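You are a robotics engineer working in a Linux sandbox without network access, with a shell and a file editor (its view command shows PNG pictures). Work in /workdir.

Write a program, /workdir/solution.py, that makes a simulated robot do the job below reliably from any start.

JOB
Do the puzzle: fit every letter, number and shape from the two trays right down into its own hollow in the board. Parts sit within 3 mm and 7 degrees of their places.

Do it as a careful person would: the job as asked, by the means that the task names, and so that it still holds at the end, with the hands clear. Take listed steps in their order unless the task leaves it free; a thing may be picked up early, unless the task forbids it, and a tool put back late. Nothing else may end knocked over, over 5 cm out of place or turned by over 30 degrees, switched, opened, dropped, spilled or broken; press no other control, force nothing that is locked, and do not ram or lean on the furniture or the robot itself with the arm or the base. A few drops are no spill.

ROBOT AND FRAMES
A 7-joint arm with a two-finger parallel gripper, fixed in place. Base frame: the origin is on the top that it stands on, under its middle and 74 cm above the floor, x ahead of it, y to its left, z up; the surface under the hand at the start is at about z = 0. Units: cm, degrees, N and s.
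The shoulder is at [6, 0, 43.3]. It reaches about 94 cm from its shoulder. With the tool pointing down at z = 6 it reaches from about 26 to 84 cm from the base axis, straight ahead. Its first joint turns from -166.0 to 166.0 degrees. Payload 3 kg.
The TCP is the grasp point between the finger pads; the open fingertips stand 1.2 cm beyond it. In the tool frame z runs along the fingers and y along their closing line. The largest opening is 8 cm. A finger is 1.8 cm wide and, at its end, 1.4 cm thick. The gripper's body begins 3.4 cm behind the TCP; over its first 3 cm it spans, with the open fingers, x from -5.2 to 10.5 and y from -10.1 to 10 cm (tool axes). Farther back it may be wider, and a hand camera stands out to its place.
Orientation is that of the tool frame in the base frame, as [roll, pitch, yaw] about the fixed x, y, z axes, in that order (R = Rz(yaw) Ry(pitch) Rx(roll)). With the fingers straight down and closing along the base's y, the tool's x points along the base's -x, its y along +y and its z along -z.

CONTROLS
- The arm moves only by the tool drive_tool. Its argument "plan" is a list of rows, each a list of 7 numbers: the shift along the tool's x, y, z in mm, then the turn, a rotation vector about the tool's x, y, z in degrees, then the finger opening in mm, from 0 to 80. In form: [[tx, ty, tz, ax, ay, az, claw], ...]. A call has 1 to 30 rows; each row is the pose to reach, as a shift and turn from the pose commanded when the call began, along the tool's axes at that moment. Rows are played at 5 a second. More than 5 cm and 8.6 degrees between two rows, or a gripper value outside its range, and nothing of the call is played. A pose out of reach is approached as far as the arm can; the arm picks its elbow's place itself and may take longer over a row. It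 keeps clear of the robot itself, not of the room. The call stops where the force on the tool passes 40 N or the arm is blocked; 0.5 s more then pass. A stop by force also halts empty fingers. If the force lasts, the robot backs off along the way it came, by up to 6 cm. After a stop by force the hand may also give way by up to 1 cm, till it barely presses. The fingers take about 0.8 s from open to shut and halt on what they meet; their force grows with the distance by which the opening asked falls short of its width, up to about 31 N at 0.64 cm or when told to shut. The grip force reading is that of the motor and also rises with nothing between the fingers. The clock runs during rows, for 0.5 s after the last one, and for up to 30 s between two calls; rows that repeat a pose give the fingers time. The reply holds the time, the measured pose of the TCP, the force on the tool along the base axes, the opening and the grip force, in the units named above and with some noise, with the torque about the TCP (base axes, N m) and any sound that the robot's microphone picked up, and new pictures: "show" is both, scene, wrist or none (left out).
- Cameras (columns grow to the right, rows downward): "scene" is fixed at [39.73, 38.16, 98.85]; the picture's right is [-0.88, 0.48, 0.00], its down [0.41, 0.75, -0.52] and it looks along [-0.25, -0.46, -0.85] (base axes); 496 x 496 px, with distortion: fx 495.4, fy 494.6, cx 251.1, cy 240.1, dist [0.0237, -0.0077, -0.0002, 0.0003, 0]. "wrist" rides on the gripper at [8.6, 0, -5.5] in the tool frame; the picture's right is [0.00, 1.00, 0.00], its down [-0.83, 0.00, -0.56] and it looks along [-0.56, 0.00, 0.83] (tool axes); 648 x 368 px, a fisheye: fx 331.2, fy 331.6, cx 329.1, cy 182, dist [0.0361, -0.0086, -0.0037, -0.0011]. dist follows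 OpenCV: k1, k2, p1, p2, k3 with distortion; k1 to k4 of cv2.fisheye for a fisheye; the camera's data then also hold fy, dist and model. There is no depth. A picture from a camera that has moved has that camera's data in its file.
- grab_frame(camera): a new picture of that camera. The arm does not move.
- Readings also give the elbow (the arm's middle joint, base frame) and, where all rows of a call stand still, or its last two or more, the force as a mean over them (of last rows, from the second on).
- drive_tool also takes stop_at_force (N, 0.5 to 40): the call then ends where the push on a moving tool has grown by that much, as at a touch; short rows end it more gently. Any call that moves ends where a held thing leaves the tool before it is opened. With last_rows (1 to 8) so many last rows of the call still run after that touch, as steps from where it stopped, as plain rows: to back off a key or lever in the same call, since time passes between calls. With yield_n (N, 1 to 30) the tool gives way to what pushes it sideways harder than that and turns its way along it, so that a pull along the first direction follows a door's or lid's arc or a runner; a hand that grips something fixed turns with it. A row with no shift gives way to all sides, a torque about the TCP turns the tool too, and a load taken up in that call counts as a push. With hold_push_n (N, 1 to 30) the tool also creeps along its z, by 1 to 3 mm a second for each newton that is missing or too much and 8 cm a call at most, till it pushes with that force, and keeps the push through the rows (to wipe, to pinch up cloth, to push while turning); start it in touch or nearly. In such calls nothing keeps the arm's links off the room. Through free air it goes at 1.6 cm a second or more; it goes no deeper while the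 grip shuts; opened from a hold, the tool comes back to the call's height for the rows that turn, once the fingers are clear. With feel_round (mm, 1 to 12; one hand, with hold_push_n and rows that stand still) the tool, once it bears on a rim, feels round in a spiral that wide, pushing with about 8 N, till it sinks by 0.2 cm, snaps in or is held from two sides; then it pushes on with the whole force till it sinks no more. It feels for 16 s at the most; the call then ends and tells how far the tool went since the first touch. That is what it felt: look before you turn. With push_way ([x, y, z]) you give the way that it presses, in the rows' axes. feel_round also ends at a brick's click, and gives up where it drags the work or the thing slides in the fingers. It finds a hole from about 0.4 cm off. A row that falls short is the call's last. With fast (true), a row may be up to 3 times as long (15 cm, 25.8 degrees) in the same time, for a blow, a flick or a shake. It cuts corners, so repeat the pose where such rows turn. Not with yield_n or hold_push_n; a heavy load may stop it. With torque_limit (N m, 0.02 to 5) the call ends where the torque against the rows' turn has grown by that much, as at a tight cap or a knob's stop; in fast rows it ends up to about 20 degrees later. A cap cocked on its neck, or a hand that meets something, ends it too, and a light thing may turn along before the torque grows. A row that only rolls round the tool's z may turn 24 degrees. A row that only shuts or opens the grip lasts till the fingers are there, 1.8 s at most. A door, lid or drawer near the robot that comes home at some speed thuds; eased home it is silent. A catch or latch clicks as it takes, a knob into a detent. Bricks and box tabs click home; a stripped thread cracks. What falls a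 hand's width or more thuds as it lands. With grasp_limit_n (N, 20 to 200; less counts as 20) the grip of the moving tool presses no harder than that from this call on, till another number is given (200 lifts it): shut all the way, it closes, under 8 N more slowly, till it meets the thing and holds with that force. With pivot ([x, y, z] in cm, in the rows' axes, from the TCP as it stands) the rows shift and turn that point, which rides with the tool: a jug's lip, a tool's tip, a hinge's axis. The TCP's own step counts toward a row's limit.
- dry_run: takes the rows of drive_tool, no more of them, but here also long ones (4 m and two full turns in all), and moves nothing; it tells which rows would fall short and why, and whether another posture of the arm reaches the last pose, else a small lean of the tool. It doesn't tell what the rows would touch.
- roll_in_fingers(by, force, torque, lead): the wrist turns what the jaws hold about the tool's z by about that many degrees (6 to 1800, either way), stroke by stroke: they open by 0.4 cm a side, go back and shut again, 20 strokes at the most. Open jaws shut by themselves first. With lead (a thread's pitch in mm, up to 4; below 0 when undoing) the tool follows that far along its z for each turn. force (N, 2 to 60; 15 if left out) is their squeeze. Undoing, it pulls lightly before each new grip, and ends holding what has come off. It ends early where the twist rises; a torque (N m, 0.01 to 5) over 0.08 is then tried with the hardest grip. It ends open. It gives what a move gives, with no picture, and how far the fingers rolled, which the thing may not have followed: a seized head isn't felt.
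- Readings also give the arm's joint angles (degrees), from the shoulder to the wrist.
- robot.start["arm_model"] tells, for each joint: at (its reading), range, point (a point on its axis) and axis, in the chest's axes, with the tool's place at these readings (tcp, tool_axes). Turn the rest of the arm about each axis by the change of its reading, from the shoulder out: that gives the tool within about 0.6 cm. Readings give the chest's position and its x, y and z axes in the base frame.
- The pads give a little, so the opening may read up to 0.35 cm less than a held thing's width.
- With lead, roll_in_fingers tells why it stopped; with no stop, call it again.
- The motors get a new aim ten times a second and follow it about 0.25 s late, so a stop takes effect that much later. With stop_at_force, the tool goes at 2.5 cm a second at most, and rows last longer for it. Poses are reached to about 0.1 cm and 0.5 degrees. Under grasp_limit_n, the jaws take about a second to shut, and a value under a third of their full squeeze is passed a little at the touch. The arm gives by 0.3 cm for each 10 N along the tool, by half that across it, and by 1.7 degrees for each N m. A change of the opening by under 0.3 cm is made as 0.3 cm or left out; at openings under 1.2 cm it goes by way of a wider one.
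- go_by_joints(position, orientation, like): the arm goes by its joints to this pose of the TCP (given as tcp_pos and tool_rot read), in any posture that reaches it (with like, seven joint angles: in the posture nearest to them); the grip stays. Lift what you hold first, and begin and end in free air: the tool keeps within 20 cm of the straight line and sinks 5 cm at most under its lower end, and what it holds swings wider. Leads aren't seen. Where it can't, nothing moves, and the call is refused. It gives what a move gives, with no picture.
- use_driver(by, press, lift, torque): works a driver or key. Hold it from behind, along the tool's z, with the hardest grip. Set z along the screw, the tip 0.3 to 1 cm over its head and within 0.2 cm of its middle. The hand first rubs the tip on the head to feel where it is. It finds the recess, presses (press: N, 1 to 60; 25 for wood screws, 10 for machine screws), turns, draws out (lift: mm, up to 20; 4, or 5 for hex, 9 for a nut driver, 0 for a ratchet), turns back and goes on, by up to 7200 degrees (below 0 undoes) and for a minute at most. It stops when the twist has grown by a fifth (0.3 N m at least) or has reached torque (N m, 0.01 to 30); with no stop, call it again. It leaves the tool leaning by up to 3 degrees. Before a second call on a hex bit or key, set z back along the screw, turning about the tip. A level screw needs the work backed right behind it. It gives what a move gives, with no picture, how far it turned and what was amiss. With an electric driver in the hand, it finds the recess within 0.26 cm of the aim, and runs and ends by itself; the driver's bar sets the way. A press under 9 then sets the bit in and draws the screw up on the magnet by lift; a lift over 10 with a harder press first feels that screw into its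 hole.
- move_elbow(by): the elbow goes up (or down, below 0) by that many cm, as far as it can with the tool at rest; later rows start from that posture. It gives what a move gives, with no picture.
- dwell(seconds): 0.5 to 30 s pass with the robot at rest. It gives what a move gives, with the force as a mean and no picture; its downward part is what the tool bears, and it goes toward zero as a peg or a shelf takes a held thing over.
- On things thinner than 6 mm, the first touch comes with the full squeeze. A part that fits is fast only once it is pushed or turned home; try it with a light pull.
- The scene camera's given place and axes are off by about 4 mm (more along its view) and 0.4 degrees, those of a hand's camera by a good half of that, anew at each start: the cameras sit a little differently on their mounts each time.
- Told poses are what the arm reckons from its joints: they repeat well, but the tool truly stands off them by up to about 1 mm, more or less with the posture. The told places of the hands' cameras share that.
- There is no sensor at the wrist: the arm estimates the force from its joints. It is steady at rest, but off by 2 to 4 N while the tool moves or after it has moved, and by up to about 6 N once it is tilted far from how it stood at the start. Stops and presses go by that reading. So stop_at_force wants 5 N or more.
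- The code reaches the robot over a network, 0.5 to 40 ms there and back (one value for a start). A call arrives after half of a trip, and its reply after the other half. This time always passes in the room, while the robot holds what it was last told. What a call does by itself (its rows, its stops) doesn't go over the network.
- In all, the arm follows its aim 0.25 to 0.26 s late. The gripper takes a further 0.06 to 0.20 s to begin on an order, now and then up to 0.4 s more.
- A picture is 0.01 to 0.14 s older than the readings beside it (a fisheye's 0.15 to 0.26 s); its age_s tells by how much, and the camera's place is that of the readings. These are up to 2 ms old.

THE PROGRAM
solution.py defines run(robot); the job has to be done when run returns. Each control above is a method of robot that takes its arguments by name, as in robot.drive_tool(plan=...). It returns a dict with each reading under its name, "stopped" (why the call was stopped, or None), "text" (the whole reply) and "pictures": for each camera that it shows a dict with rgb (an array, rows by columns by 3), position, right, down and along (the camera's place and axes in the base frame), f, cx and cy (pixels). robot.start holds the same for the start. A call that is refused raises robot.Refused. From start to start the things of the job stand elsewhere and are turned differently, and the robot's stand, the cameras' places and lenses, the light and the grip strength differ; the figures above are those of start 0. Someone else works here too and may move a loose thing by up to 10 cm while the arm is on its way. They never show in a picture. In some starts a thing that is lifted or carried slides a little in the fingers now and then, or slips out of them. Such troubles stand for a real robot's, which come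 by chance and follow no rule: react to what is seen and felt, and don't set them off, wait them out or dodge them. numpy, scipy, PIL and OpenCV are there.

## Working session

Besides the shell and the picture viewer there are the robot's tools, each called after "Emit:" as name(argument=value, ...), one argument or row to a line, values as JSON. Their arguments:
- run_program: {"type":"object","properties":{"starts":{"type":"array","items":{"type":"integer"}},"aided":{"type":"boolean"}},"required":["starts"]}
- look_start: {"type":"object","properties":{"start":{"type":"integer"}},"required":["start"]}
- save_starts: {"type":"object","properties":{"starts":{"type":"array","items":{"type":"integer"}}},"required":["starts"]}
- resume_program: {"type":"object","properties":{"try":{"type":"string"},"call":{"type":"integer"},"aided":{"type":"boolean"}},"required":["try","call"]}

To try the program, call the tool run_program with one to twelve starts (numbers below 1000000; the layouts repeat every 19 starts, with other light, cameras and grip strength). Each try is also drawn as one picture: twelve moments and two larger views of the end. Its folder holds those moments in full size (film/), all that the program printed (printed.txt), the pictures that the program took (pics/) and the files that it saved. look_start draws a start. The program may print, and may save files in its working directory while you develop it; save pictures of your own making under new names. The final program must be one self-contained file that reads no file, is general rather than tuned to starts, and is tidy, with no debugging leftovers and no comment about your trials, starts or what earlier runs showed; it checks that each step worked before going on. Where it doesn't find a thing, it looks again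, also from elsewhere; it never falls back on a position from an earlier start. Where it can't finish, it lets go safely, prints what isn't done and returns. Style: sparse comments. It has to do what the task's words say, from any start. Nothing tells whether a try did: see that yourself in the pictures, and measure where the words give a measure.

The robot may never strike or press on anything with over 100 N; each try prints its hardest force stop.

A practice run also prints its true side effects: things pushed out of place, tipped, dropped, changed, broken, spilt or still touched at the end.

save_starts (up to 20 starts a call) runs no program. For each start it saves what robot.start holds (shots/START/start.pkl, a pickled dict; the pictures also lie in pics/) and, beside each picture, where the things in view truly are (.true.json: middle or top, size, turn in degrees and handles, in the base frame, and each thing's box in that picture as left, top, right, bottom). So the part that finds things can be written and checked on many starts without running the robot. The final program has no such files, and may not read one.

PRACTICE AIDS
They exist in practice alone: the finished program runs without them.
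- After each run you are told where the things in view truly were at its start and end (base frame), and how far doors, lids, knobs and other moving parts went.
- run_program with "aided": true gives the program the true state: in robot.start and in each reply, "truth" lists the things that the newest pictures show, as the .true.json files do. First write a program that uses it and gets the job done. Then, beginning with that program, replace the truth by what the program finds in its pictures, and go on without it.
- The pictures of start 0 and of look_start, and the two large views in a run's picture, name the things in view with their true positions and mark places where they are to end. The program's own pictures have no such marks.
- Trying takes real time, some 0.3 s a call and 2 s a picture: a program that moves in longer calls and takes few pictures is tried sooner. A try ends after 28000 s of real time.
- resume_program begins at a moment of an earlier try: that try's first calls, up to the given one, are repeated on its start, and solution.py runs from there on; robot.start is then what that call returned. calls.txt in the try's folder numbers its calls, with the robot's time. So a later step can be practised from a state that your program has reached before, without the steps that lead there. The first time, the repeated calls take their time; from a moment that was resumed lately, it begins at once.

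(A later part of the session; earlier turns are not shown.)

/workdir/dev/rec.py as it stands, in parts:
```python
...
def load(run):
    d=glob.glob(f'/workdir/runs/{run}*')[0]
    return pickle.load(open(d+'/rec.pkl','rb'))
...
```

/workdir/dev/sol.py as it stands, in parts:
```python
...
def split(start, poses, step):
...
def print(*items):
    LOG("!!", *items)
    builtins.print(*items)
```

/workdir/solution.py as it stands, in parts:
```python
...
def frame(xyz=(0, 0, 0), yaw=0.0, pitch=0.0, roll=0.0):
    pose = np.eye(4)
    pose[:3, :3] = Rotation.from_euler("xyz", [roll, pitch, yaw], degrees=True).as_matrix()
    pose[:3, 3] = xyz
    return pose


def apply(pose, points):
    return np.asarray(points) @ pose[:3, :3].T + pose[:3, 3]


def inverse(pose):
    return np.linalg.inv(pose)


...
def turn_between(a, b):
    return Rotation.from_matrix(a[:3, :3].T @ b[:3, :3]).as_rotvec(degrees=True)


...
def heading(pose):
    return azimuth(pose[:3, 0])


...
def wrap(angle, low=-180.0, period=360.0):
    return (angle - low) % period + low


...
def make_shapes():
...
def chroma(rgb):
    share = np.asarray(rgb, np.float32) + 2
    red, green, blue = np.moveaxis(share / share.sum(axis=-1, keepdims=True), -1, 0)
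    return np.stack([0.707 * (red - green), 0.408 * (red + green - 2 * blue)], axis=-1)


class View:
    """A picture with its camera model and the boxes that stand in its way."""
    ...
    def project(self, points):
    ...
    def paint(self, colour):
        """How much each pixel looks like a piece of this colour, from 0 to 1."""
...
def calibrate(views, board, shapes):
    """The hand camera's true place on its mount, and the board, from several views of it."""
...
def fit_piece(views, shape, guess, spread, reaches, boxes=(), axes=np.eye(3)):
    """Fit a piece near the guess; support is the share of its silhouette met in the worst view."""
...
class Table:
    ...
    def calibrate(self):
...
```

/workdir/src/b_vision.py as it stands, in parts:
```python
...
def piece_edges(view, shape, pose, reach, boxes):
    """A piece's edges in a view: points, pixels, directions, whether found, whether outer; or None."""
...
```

View /workdir/runs/016_start313/film.png

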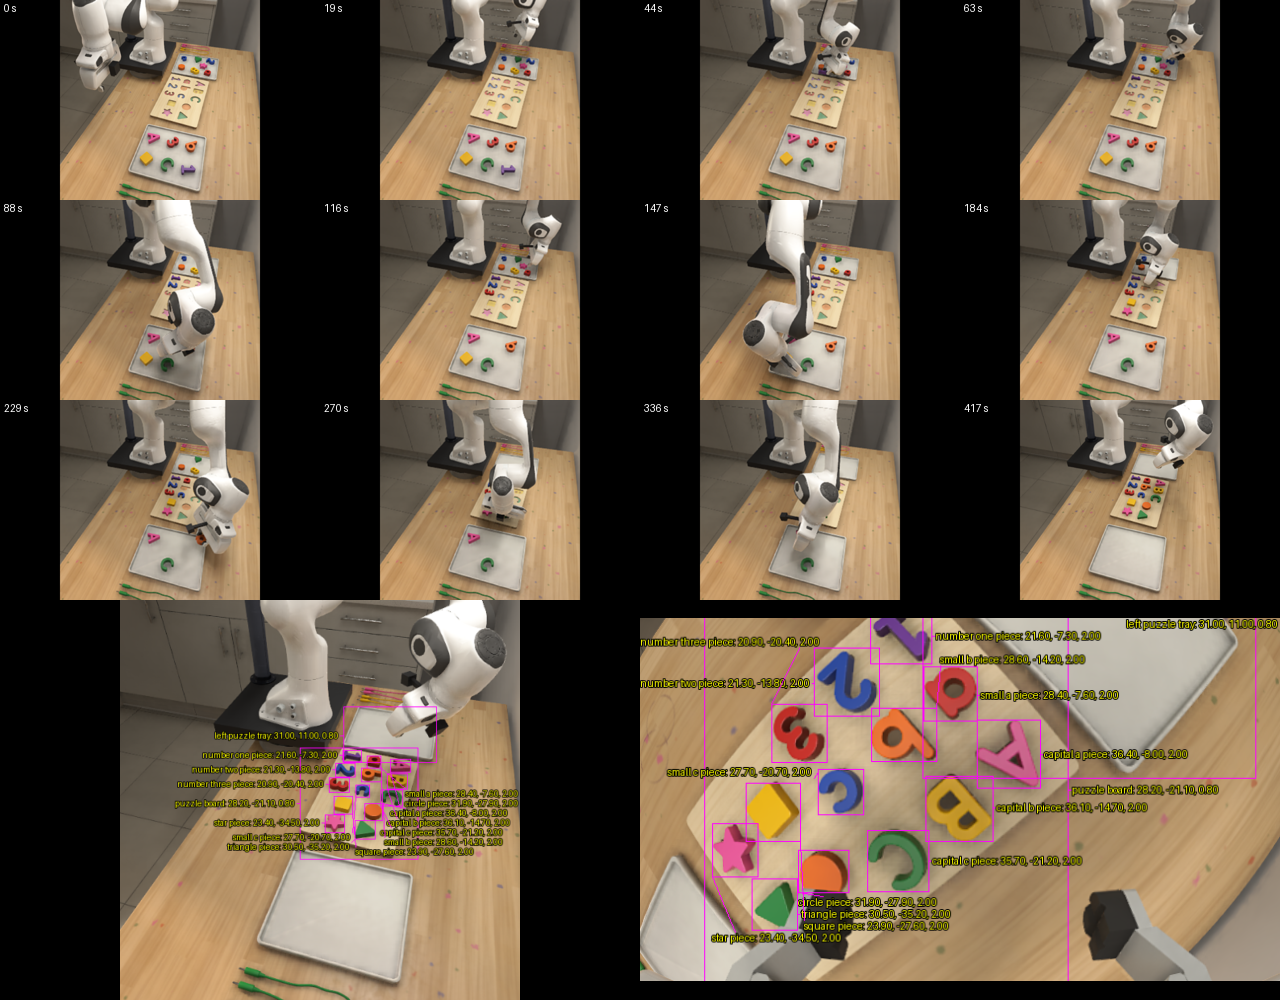

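View /workdir/runs/016_start315/film.png

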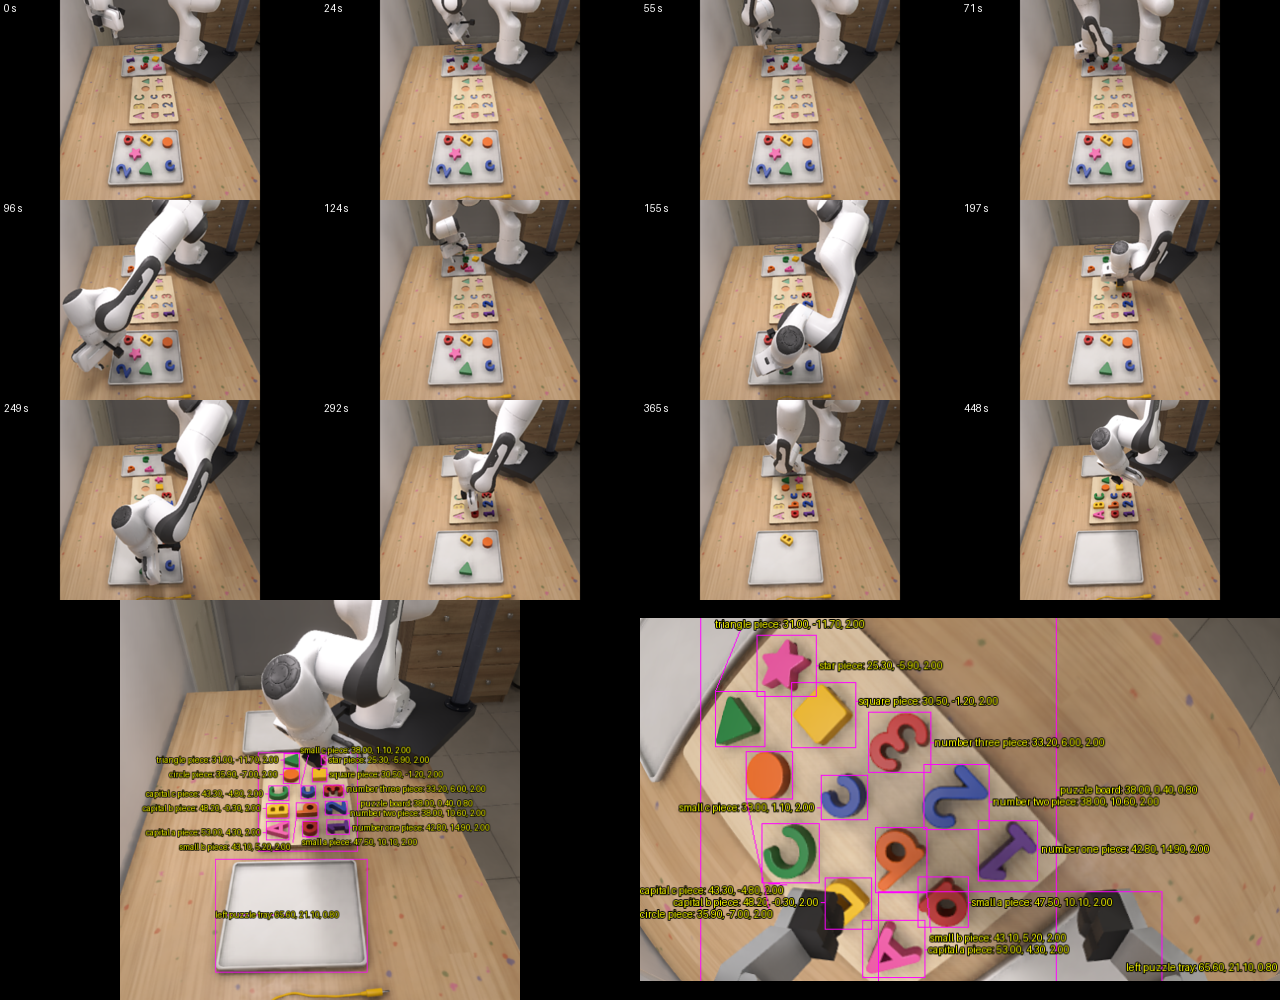

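```bash
cd /workdir; cat > dev/measure.py <<'EOF'
import sys, numpy as np
sys.path.insert(0,'/workdir')
import solution as S
names=["A","B","C","a","b","c","1","2","3","circle","triangle","square","star"]
ends={
312:((25.6,16.9,-90),[(33.1,30.5,-90),(33.0,23.8,-90),(33.0,17.3,-91),(25.0,30.5,-90),(25.6,23.9,-89),(24.9,17.3,-91),(18.2,30.5,-90),(18.2,23.9,-91),(18.1,17.3,-91),(29.4,10.3,-135),(29.4,3.5,-91),(21.6,10.3,-90),(21.3,3.3,-162)]),
313:((28.2,-21.1,-93),[(36.4,-8.0,-93),(36.1,-14.7,-92),(35.7,-21.2,-94),(28.4,-7.6,-93),(28.6,-14.2,-93),(27.7,-20.7,-94),(21.6,-7.3,-94),(21.3,-13.8,-93),(20.9,-20.4,-93),(31.9,-27.9,-166),(30.5,-35.2,147),(23.9,-27.6,-93),(23.4,-34.5,-165)]),
314:((32.3,-7.9,-136),[(47.3,-3.9,-136),(42.5,-8.5,-136),(37.8,-13.0,-137),(41.8,1.9,-137),(37.4,-3.0,-136),(32.3,-7.2,-137),(37.0,6.7,-137),(32.3,2.3,-136),(27.5,-2.4,-136),(30.2,-15.4,178),(25.4,-20.0,-137),(24.9,-9.6,-136),(19.9,-14.3,-137)]),
315:((38.0,0.4,-137),[(53.0,4.3,-137),(48.2,-0.3,-136),(43.3,-4.8,-137),(47.5,10.1,-137),(43.1,5.2,-137),(38.0,1.1,-137),(42.8,14.9,-137),(38.0,10.6,-137),(33.2,6.0,-137),(35.9,-7.0,176),(31.0,-11.7,-137),(30.5,-1.2,-47),(25.3,-5.9,151)]),
316:((37.6,1.4,-138),[(52.7,5.1,-138),(47.8,0.6,-137),(42.9,-3.8,-138),(47.3,11.0,-137),(42.7,6.2,-137),(37.5,2.2,-138),(42.6,16.0,-138),(37.8,11.6,-138),(32.9,7.0,-138),(35.4,-6.0,172),(30.4,-10.6,-137),(30.1,-0.1,-47),(24.7,-4.8,151)]),
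317:((33.8,-8.9,-131),[(48.3,-3.6,-131),(43.9,-8.6,-130),(39.6,-13.5,-132),(42.4,1.6,-131),(38.5,-3.7,-131),(33.7,-8.1,-132),(37.2,6.1,-132),(32.9,1.3,-131),(28.5,-3.7,-131),(32.4,-16.5,176),(27.9,-21.6,-132),(26.5,-11.2,-132),(21.7,-16.3,156)]),
318:((32.7,8.5,-91),[(40.3,22.0,-91),(40.2,15.3,-90),(40.2,8.7,-90),(32.4,22.1,-91),(32.9,15.5,-90),(32.2,8.9,-91),(25.5,22.0,-90),(25.4,15.6,-91),(25.3,8.9,-90),(36.6,1.8,-165),(36.5,-5.0,-91),(28.7,2.0,-91),(28.5,-5.1,-163)]),
}
shapes={s.name:s for s in S.make_shapes()}
for k,(b,ps) in ends.items():
    B=S.frame((b[0],b[1],0),b[2]); out=[]
    for n,p in zip(names,ps):
        s=shapes[n]
        mid=(s.outline.min(0)+s.outline.max(0))/2
        P=S.frame((p[0],p[1],0),p[2])@S.frame((*-mid,0))
        d=(S.inverse(B)@P)[:2,3]-s.home[:2,3]
        per=360/s.turns
        a=0 if n=="circle" else S.wrap(p[2]-b[2],-per/2,per)
        out.append((np.hypot(*d)*10,abs(a),n))
    print(k,'max mm %.1f (%s)'%(max(out)[0],max(out)[2]),'max deg',max(o[1] for o in out))
EOF
python3 dev/measure.py; rm -rf __pycache__; sed -n 1,45p runs/016_start315/calls.txt; ls runs/016_start315/pics | head -20
```

```text
312 max mm 2.1 (circle) max deg 1.0
313 max mm 2.6 (B) max deg 1.0
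314 max mm 2.2 (circle) max deg 1.0
315 max mm 2.0 (1) max deg 1.0
316 max mm 2.6 (star) max deg 1.0
317 max mm 2.2 (a) max deg 1.0
318 max mm 2.4 (star) max deg 1.0
1 1.0 s grab_frame
2 2.1 s dry_run
3 4.8 s drive_tool
4 4.9 s grab_frame
5 6.0 s dry_run
6 8.9 s drive_tool
7 9.0 s grab_frame
8 9.1 s dry_run
9 12.0 s drive_tool
10 12.1 s grab_frame
11 12.1 s dry_run
12 15.1 s drive_tool
13 15.1 s grab_frame
14 15.4 s dry_run
15 18.5 s drive_tool
16 18.6 s grab_frame
17 19.4 s dry_run
18 23.9 s drive_tool
19 25.1 s drive_tool
20 25.1 s grab_frame
21 26.1 s dry_run
22 28.0 s drive_tool
23 28.1 s grab_frame
24 28.3 s dry_run
25 32.9 s drive_tool
26 35.1 s drive_tool
27 35.2 s grab_frame
28 35.5 s dry_run
29 40.1 s drive_tool
30 41.2 s drive_tool
31 41.2 s grab_frame
32 41.9 s dry_run
33 41.9 s dry_run
34 46.5 s drive_tool
35 47.6 s drive_tool
36 47.7 s grab_frame
37 49.1 s drive_tool
38 50.0 s move_elbow
39 50.0 s dry_run
40 54.6 s drive_tool
41 55.7 s drive_tool
42 55.7 s grab_frame
43 55.8 s dry_run
44 57.4 s drive_tool
45 57.4 s grab_frame
000_scene.json
000_scene.png
000_wrist.json
000_wrist.png
001_scene.json
001_scene.png
004_wrist.json
004_wrist.png
008_wrist.json
008_wrist.png
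011_wrist.json
011_wrist.png
015_wrist.json
015_wrist.png
018_wrist.json
018_wrist.png
023_wrist.json
023_wrist.png
026_wrist.json
026_wrist.png
```

```bash
cd /workdir; ls runs/016_start315/pics/*.png | sed -n 1,16p; python3 - <<'EOF'
import glob,cv2,numpy as np
fs=sorted(glob.glob('/workdir/runs/016_start315/pics/*_wrist.png'))[5:13]
ims=[]
for f in fs:
    im=cv2.imread(f); cv2.putText(im,f.split('/')[-1],(5,20),0,0.7,(0,255,255),2); ims.append(im)
cv2.imwrite('/workdir/dev/t.png',np.vstack([np.hstack(ims[i:i+2]) for i in range(0,8,2)]))
EOF
```

```text
runs/016_start315/pics/000_scene.png
runs/016_start315/pics/000_wrist.png
runs/016_start315/pics/001_scene.png
runs/016_start315/pics/004_wrist.png
runs/016_start315/pics/008_wrist.png
runs/016_start315/pics/011_wrist.png
runs/016_start315/pics/015_wrist.png
runs/016_start315/pics/018_wrist.png
runs/016_start315/pics/023_wrist.png
runs/016_start315/pics/026_wrist.png
runs/016_start315/pics/031_wrist.png
runs/016_start315/pics/036_wrist.png
runs/016_start315/pics/042_wrist.png
runs/016_start315/pics/049_wrist.png
runs/016_start315/pics/052_wrist.png
runs/016_start315/pics/059_wrist.png
```

View /workdir/dev/t.png

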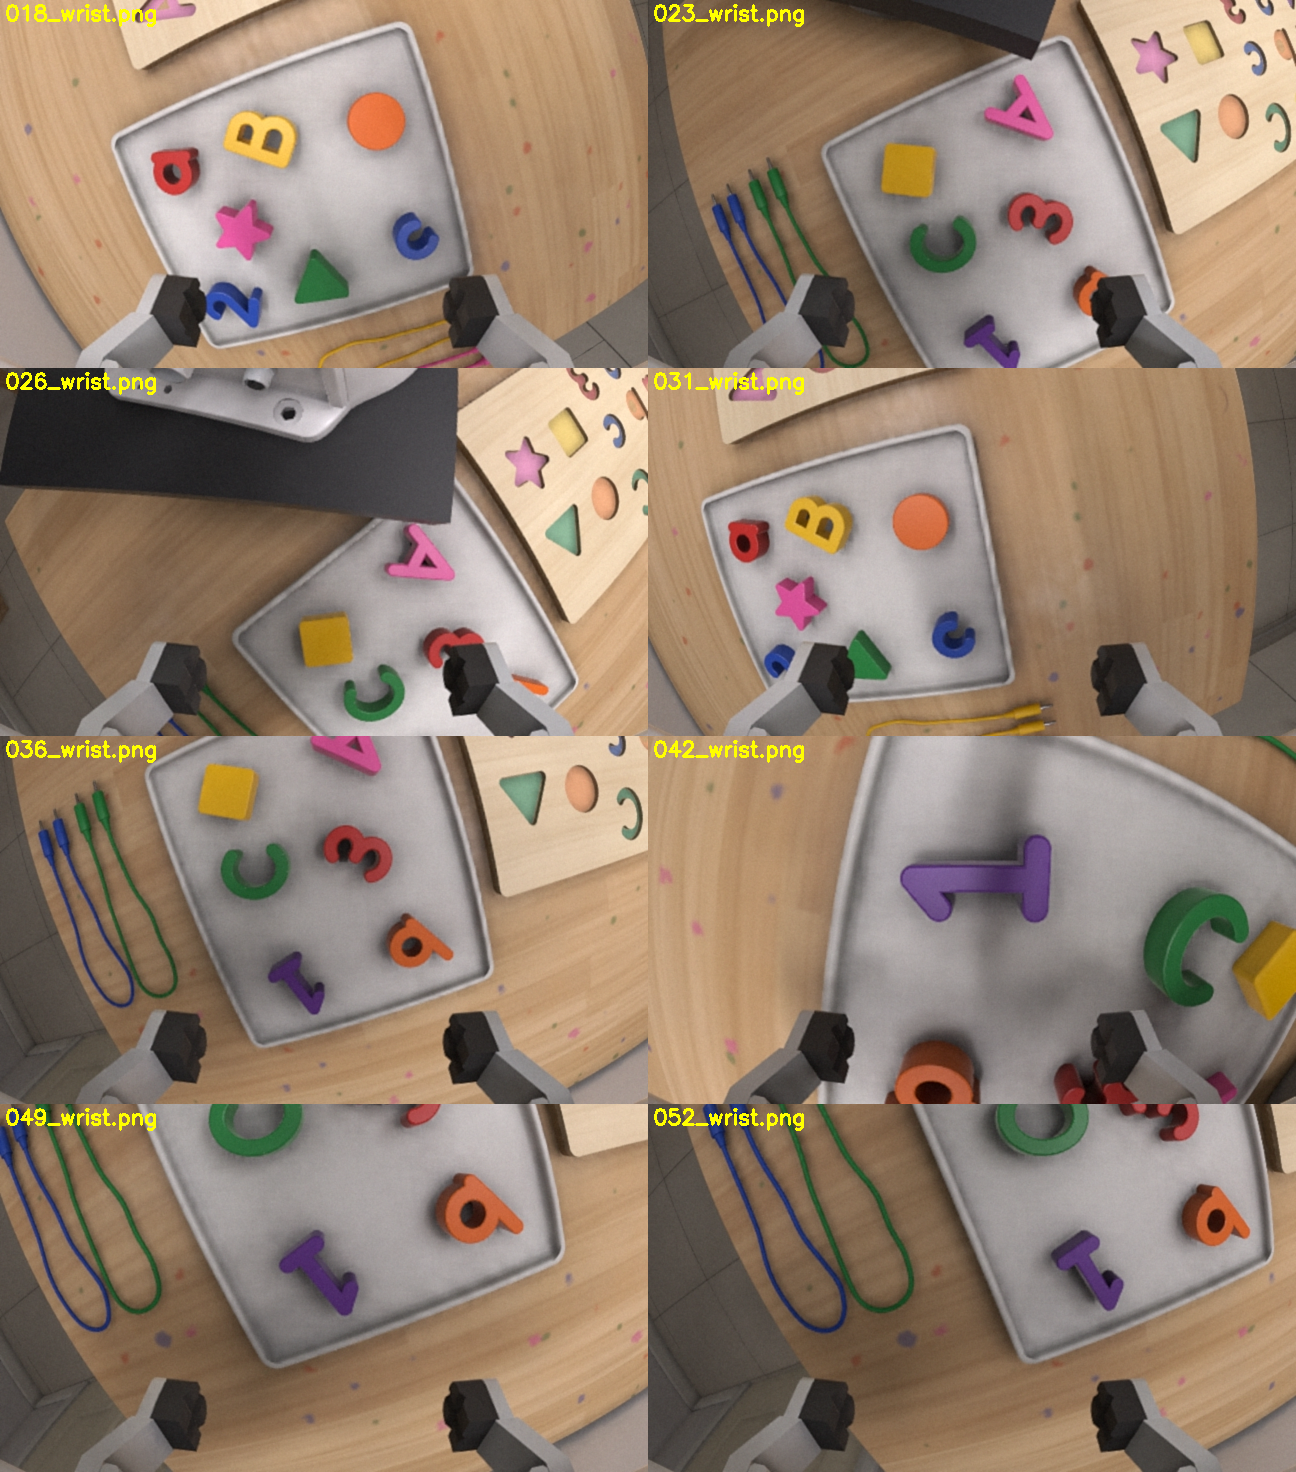

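```bash
cd /workdir; cat > dev/t.py <<'EOF'
import sys, json, numpy as np, cv2
sys.dont_write_bytecode=True
sys.path.insert(0,'/workdir')
import solution as S
from PIL import Image
def pic(n):
    p=f'/workdir/runs/016_start315/pics/{n}_wrist'
    d=json.load(open(p+'.json')); d['rgb']=np.array(Image.open(p+'.png').convert('RGB')); return d
sh={s.name:s for s in S.make_shapes()}['1']
ims=[]
for n in ('036','042','049','059'):
    d=pic(n); v=S.View(d)
    g=S.frame((20.7,-35.3,0.5),-120)
    seen=S.fit_piece([v],sh,g,S.LEVEL,(7,4,2,2))
    px=v.project(S.apply(seen.pose,[(0,0,2.0)]))[0].round().astype(int)
    c=v.chroma[px[1],px[0]]-(0.005,0.008)
    print(n,round(seen.support,2),seen.pose[:3,3].round(2),round(S.heading(seen.pose),1),v.rgb[px[1],px[0]],'hue',np.degrees(np.arctan2(c[1],c[0])).round(),'sat',np.hypot(*c).round(3))
    ims.append(np.hstack([d['rgb'][...,::-1],np.repeat((v.paint('purple')*255).astype(np.uint8)[...,None],3,2)]))
cv2.imwrite('/workdir/dev/t.png',np.vstack(ims))
EOF
python3 dev/t.py
```

```text
036 1.0 [ 20.71 -35.6    0.5 ] -119.7 [67. 39. 93.] hue -60.0 sat 0.191
042 0.51 [ 21.   -35.12   0.52] -119.6 [ 97.  72. 123.] hue -63.0 sat 0.121
049 0.98 [ 20.67 -35.48   0.51] -119.6 [ 76.  41. 103.] hue -59.0 sat 0.194
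059 0.66 [ 20.98 -35.16   0.52] -119.2 [ 92.  67. 112.] hue -61.0 sat 0.12
```

View /workdir/dev/t.png

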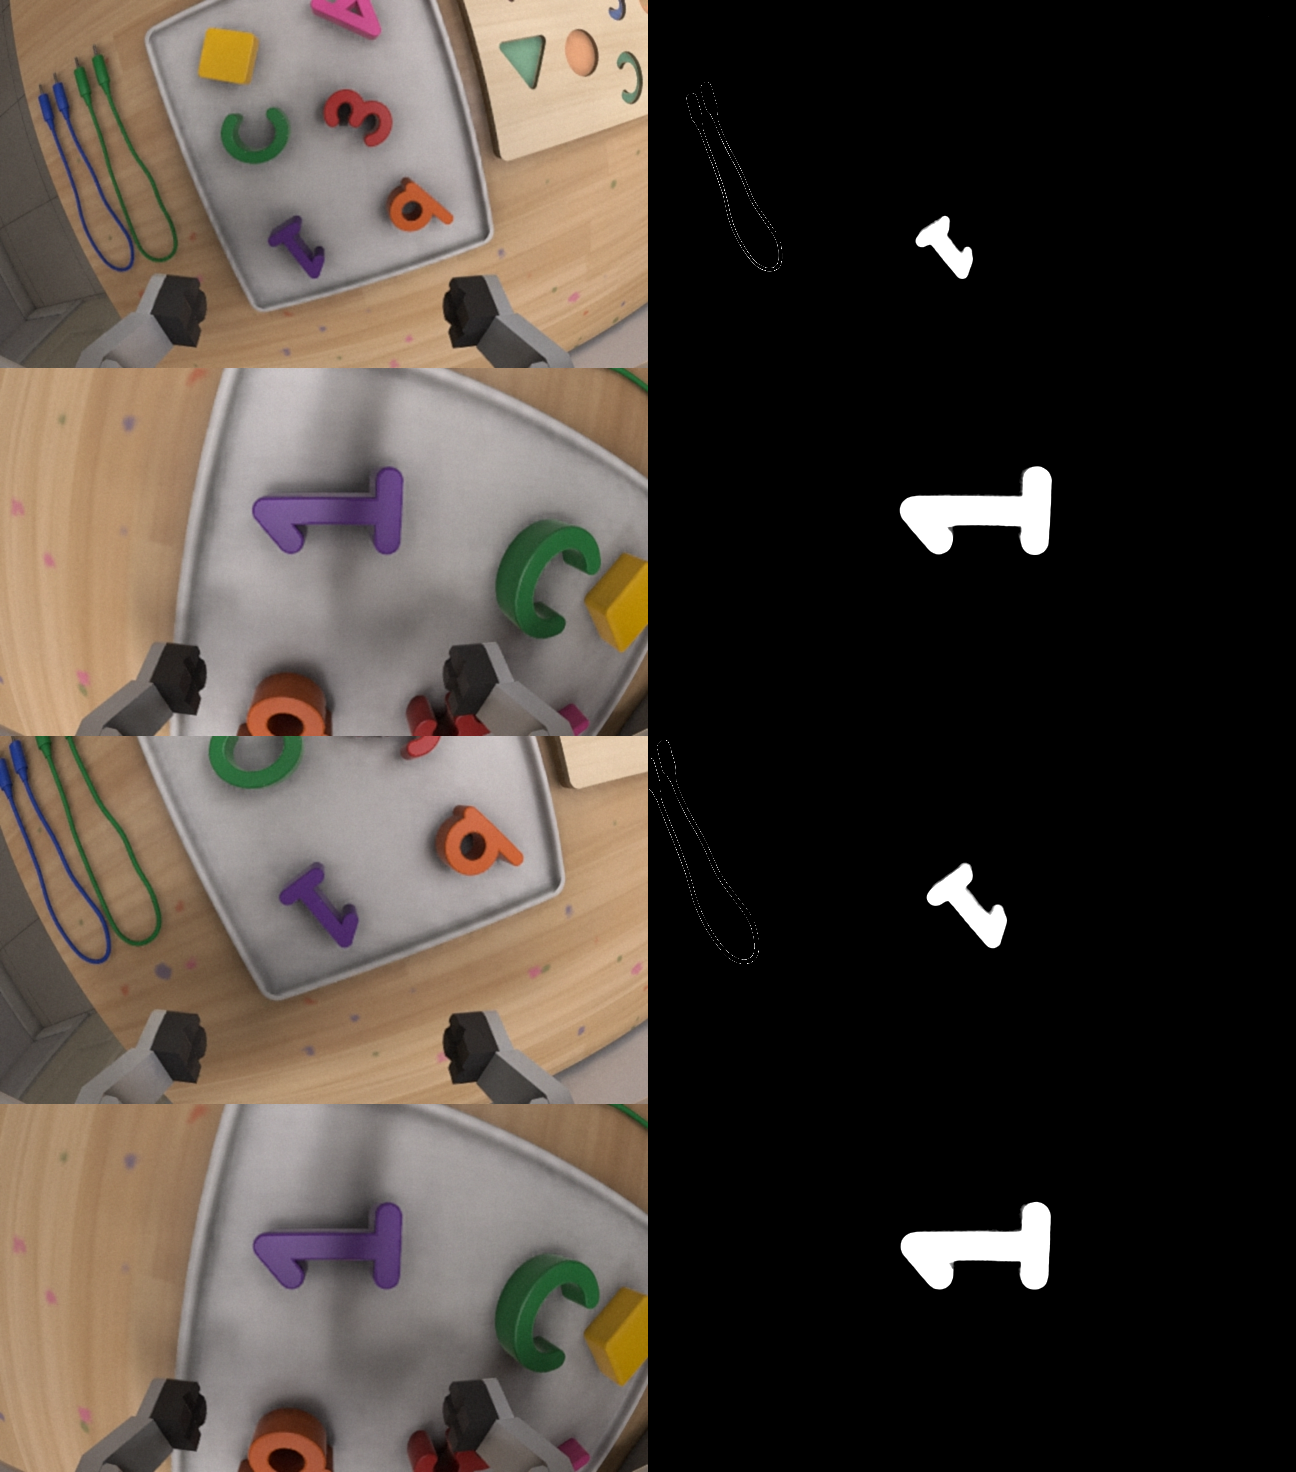

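```bash
cd /workdir; cat > dev/t.py <<'EOF'
import sys, json, glob, numpy as np, cv2
sys.dont_write_bytecode=True
sys.path.insert(0,'/workdir')
import solution as S
from PIL import Image
np.set_printoptions(suppress=True,precision=2)
def pic(n):
    p=f'/workdir/runs/016_start315/pics/{n}_wrist'
    d=json.load(open(p+'.json')); d['rgb']=np.array(Image.open(p+'.png').convert('RGB')); return d
shapes=S.make_shapes()
sh={s.name:s for s in shapes}['1']
views=[S.View(pic(n)) for n in ('004','008','011','015')]
mount,seen=S.calibrate(views,S.frame((38,0.4,1.6),-137),shapes)
print('mount',mount[:3,3],S.turn_between(np.eye(4),mount),'board',seen.pose[:3,3],seen.support)
for n in ('036','042','049','059'):
    d=pic(n); v=S.View(d,mount)
    g=S.frame((20.7,-35.3,0.5),-120)
    for name,spread in (('level',S.LEVEL),('free z',(1,1,0.4,0.2,0.2,15))):
        s=S.fit_piece([v],sh,g,spread,(7,4,2,2))
        print(n,name,round(s.support,2),s.pose[:3,3],round(S.heading(s.pose),1),'age',d.get('age_s'),'eye',v.eye)
EOF
python3 dev/t.py
```

```text
mount [ 0.18 -0.07  0.24] [ 0.18  0.06 -0.05] board [38.02  0.35  1.64] 0.9715430016863407
036 level 1.0 [ 20.83 -35.3    0.5 ] -119.6 age 0.254 eye [ 17.38 -22.79  27.54]
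036 free z 1.0 [ 20.84 -35.32   0.45] -119.6 age 0.254 eye [ 17.38 -22.79  27.54]
042 level 0.52 [ 20.81 -35.13   0.49] -119.9 age 0.258 eye [ 19.93 -36.5   14.08]
042 free z 0.54 [ 20.8  -35.12   0.46] -119.7 age 0.258 eye [ 19.93 -36.5   14.08]
049 level 1.0 [ 20.82 -35.28   0.5 ] -119.7 age 0.246 eye [ 18.27 -28.68  21.41]
049 free z 1.0 [ 20.82 -35.27   0.56] -119.7 age 0.246 eye [ 18.27 -28.68  21.41]
059 level 0.72 [ 20.79 -35.15   0.5 ] -119.6 age 0.258 eye [ 19.96 -36.43  14.22]
059 free z 0.69 [ 20.79 -35.15   0.5 ] -119.7 age 0.258 eye [ 19.96 -36.43  14.22]
```

```bash
cd /workdir; cat >> dev/t.py <<'EOF'
out=[]
for n in ('042','059'):
    d=pic(n); v=S.View(d,mount)
    s=S.fit_piece([v],sh,S.frame((20.7,-35.3,0.5),-120),S.LEVEL,(7,4,2,2))
    pts,pix,ac,found,outer=S.piece_edges(v,sh,s.pose,2,())
    pr=v.project(S.apply(s.pose,pts)); mis=((pr-pix)*ac).sum(1)
    K=6; x0,y0=240,85
    im=cv2.resize(d['rgb'][y0:y0+115,x0:x0+180,::-1],None,fx=K,fy=K,interpolation=cv2.INTER_CUBIC)
    for p,m,f,o,q in zip(pr,mis,found,outer,pts):
        c=(0,255,0) if f and abs(m)<1.3 else ((0,0,255) if f else (0,255,255))
        cv2.circle(im,tuple(((p-(x0,y0)+0.5)*K).astype(int).tolist()),3 if o else 1,c,-1)
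    up=outer&(pts[:,2]>1); lo=outer&(pts[:,2]<1)
    print(n,'upper',up.sum(),np.percentile(mis[up],[10,50,90]),'lower',lo.sum(),np.percentile(mis[lo],[10,50,90]))
    out.append(im)
cv2.imwrite('/workdir/dev/t.png',np.vstack(out))
EOF
python3 dev/t.py | tail -2
```

```text
042 upper 112 [-1.18  0.61  2.25] lower 56 [0.55 0.9  1.06]
059 upper 112 [-0.35  0.78  2.2 ] lower 51 [0.54 0.89 1.52]
```

View /workdir/dev/t.png

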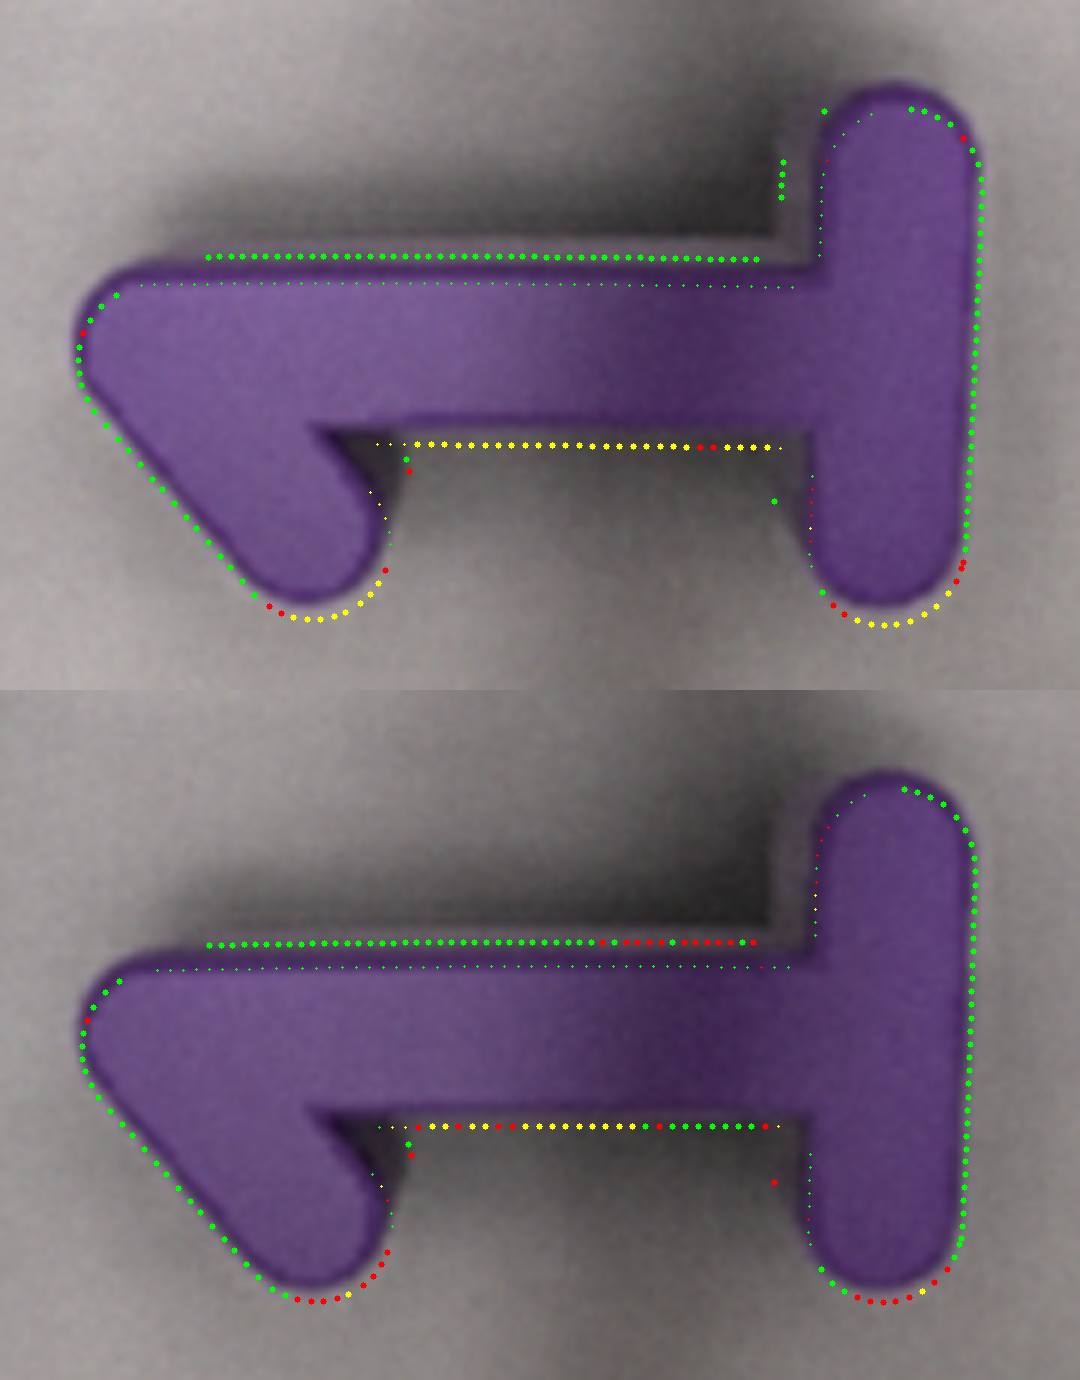

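```bash
cd /workdir; md5sum solution.py runs/015_start300/solution.py runs/016_start318/solution.py; grep -nE "open\(|pickle|truth|np\.load|imread|imwrite" solution.py; grep -v "^All pieces" runs/01[56]_start*/printed.txt
```

```text
e545661e492125bc469ce3b8c6d80dc0  solution.py
e545661e492125bc469ce3b8c6d80dc0  runs/015_start300/solution.py
e545661e492125bc469ce3b8c6d80dc0  runs/016_start318/solution.py
runs/015_start302/printed.txt:3: it slipped out of the fingers
runs/015_start303/printed.txt:star: it slipped out of the fingers
runs/015_start304/printed.txt:1: it needs another grip
runs/015_start305/printed.txt:square: it slipped out of the fingers
runs/015_start305/printed.txt:square: it does not lie where it was seen
runs/016_start313/printed.txt:A: it slipped out of the fingers
runs/016_start314/printed.txt:c: it slipped out of the fingers
runs/016_start315/printed.txt:1: it does not lie where it was seen
```

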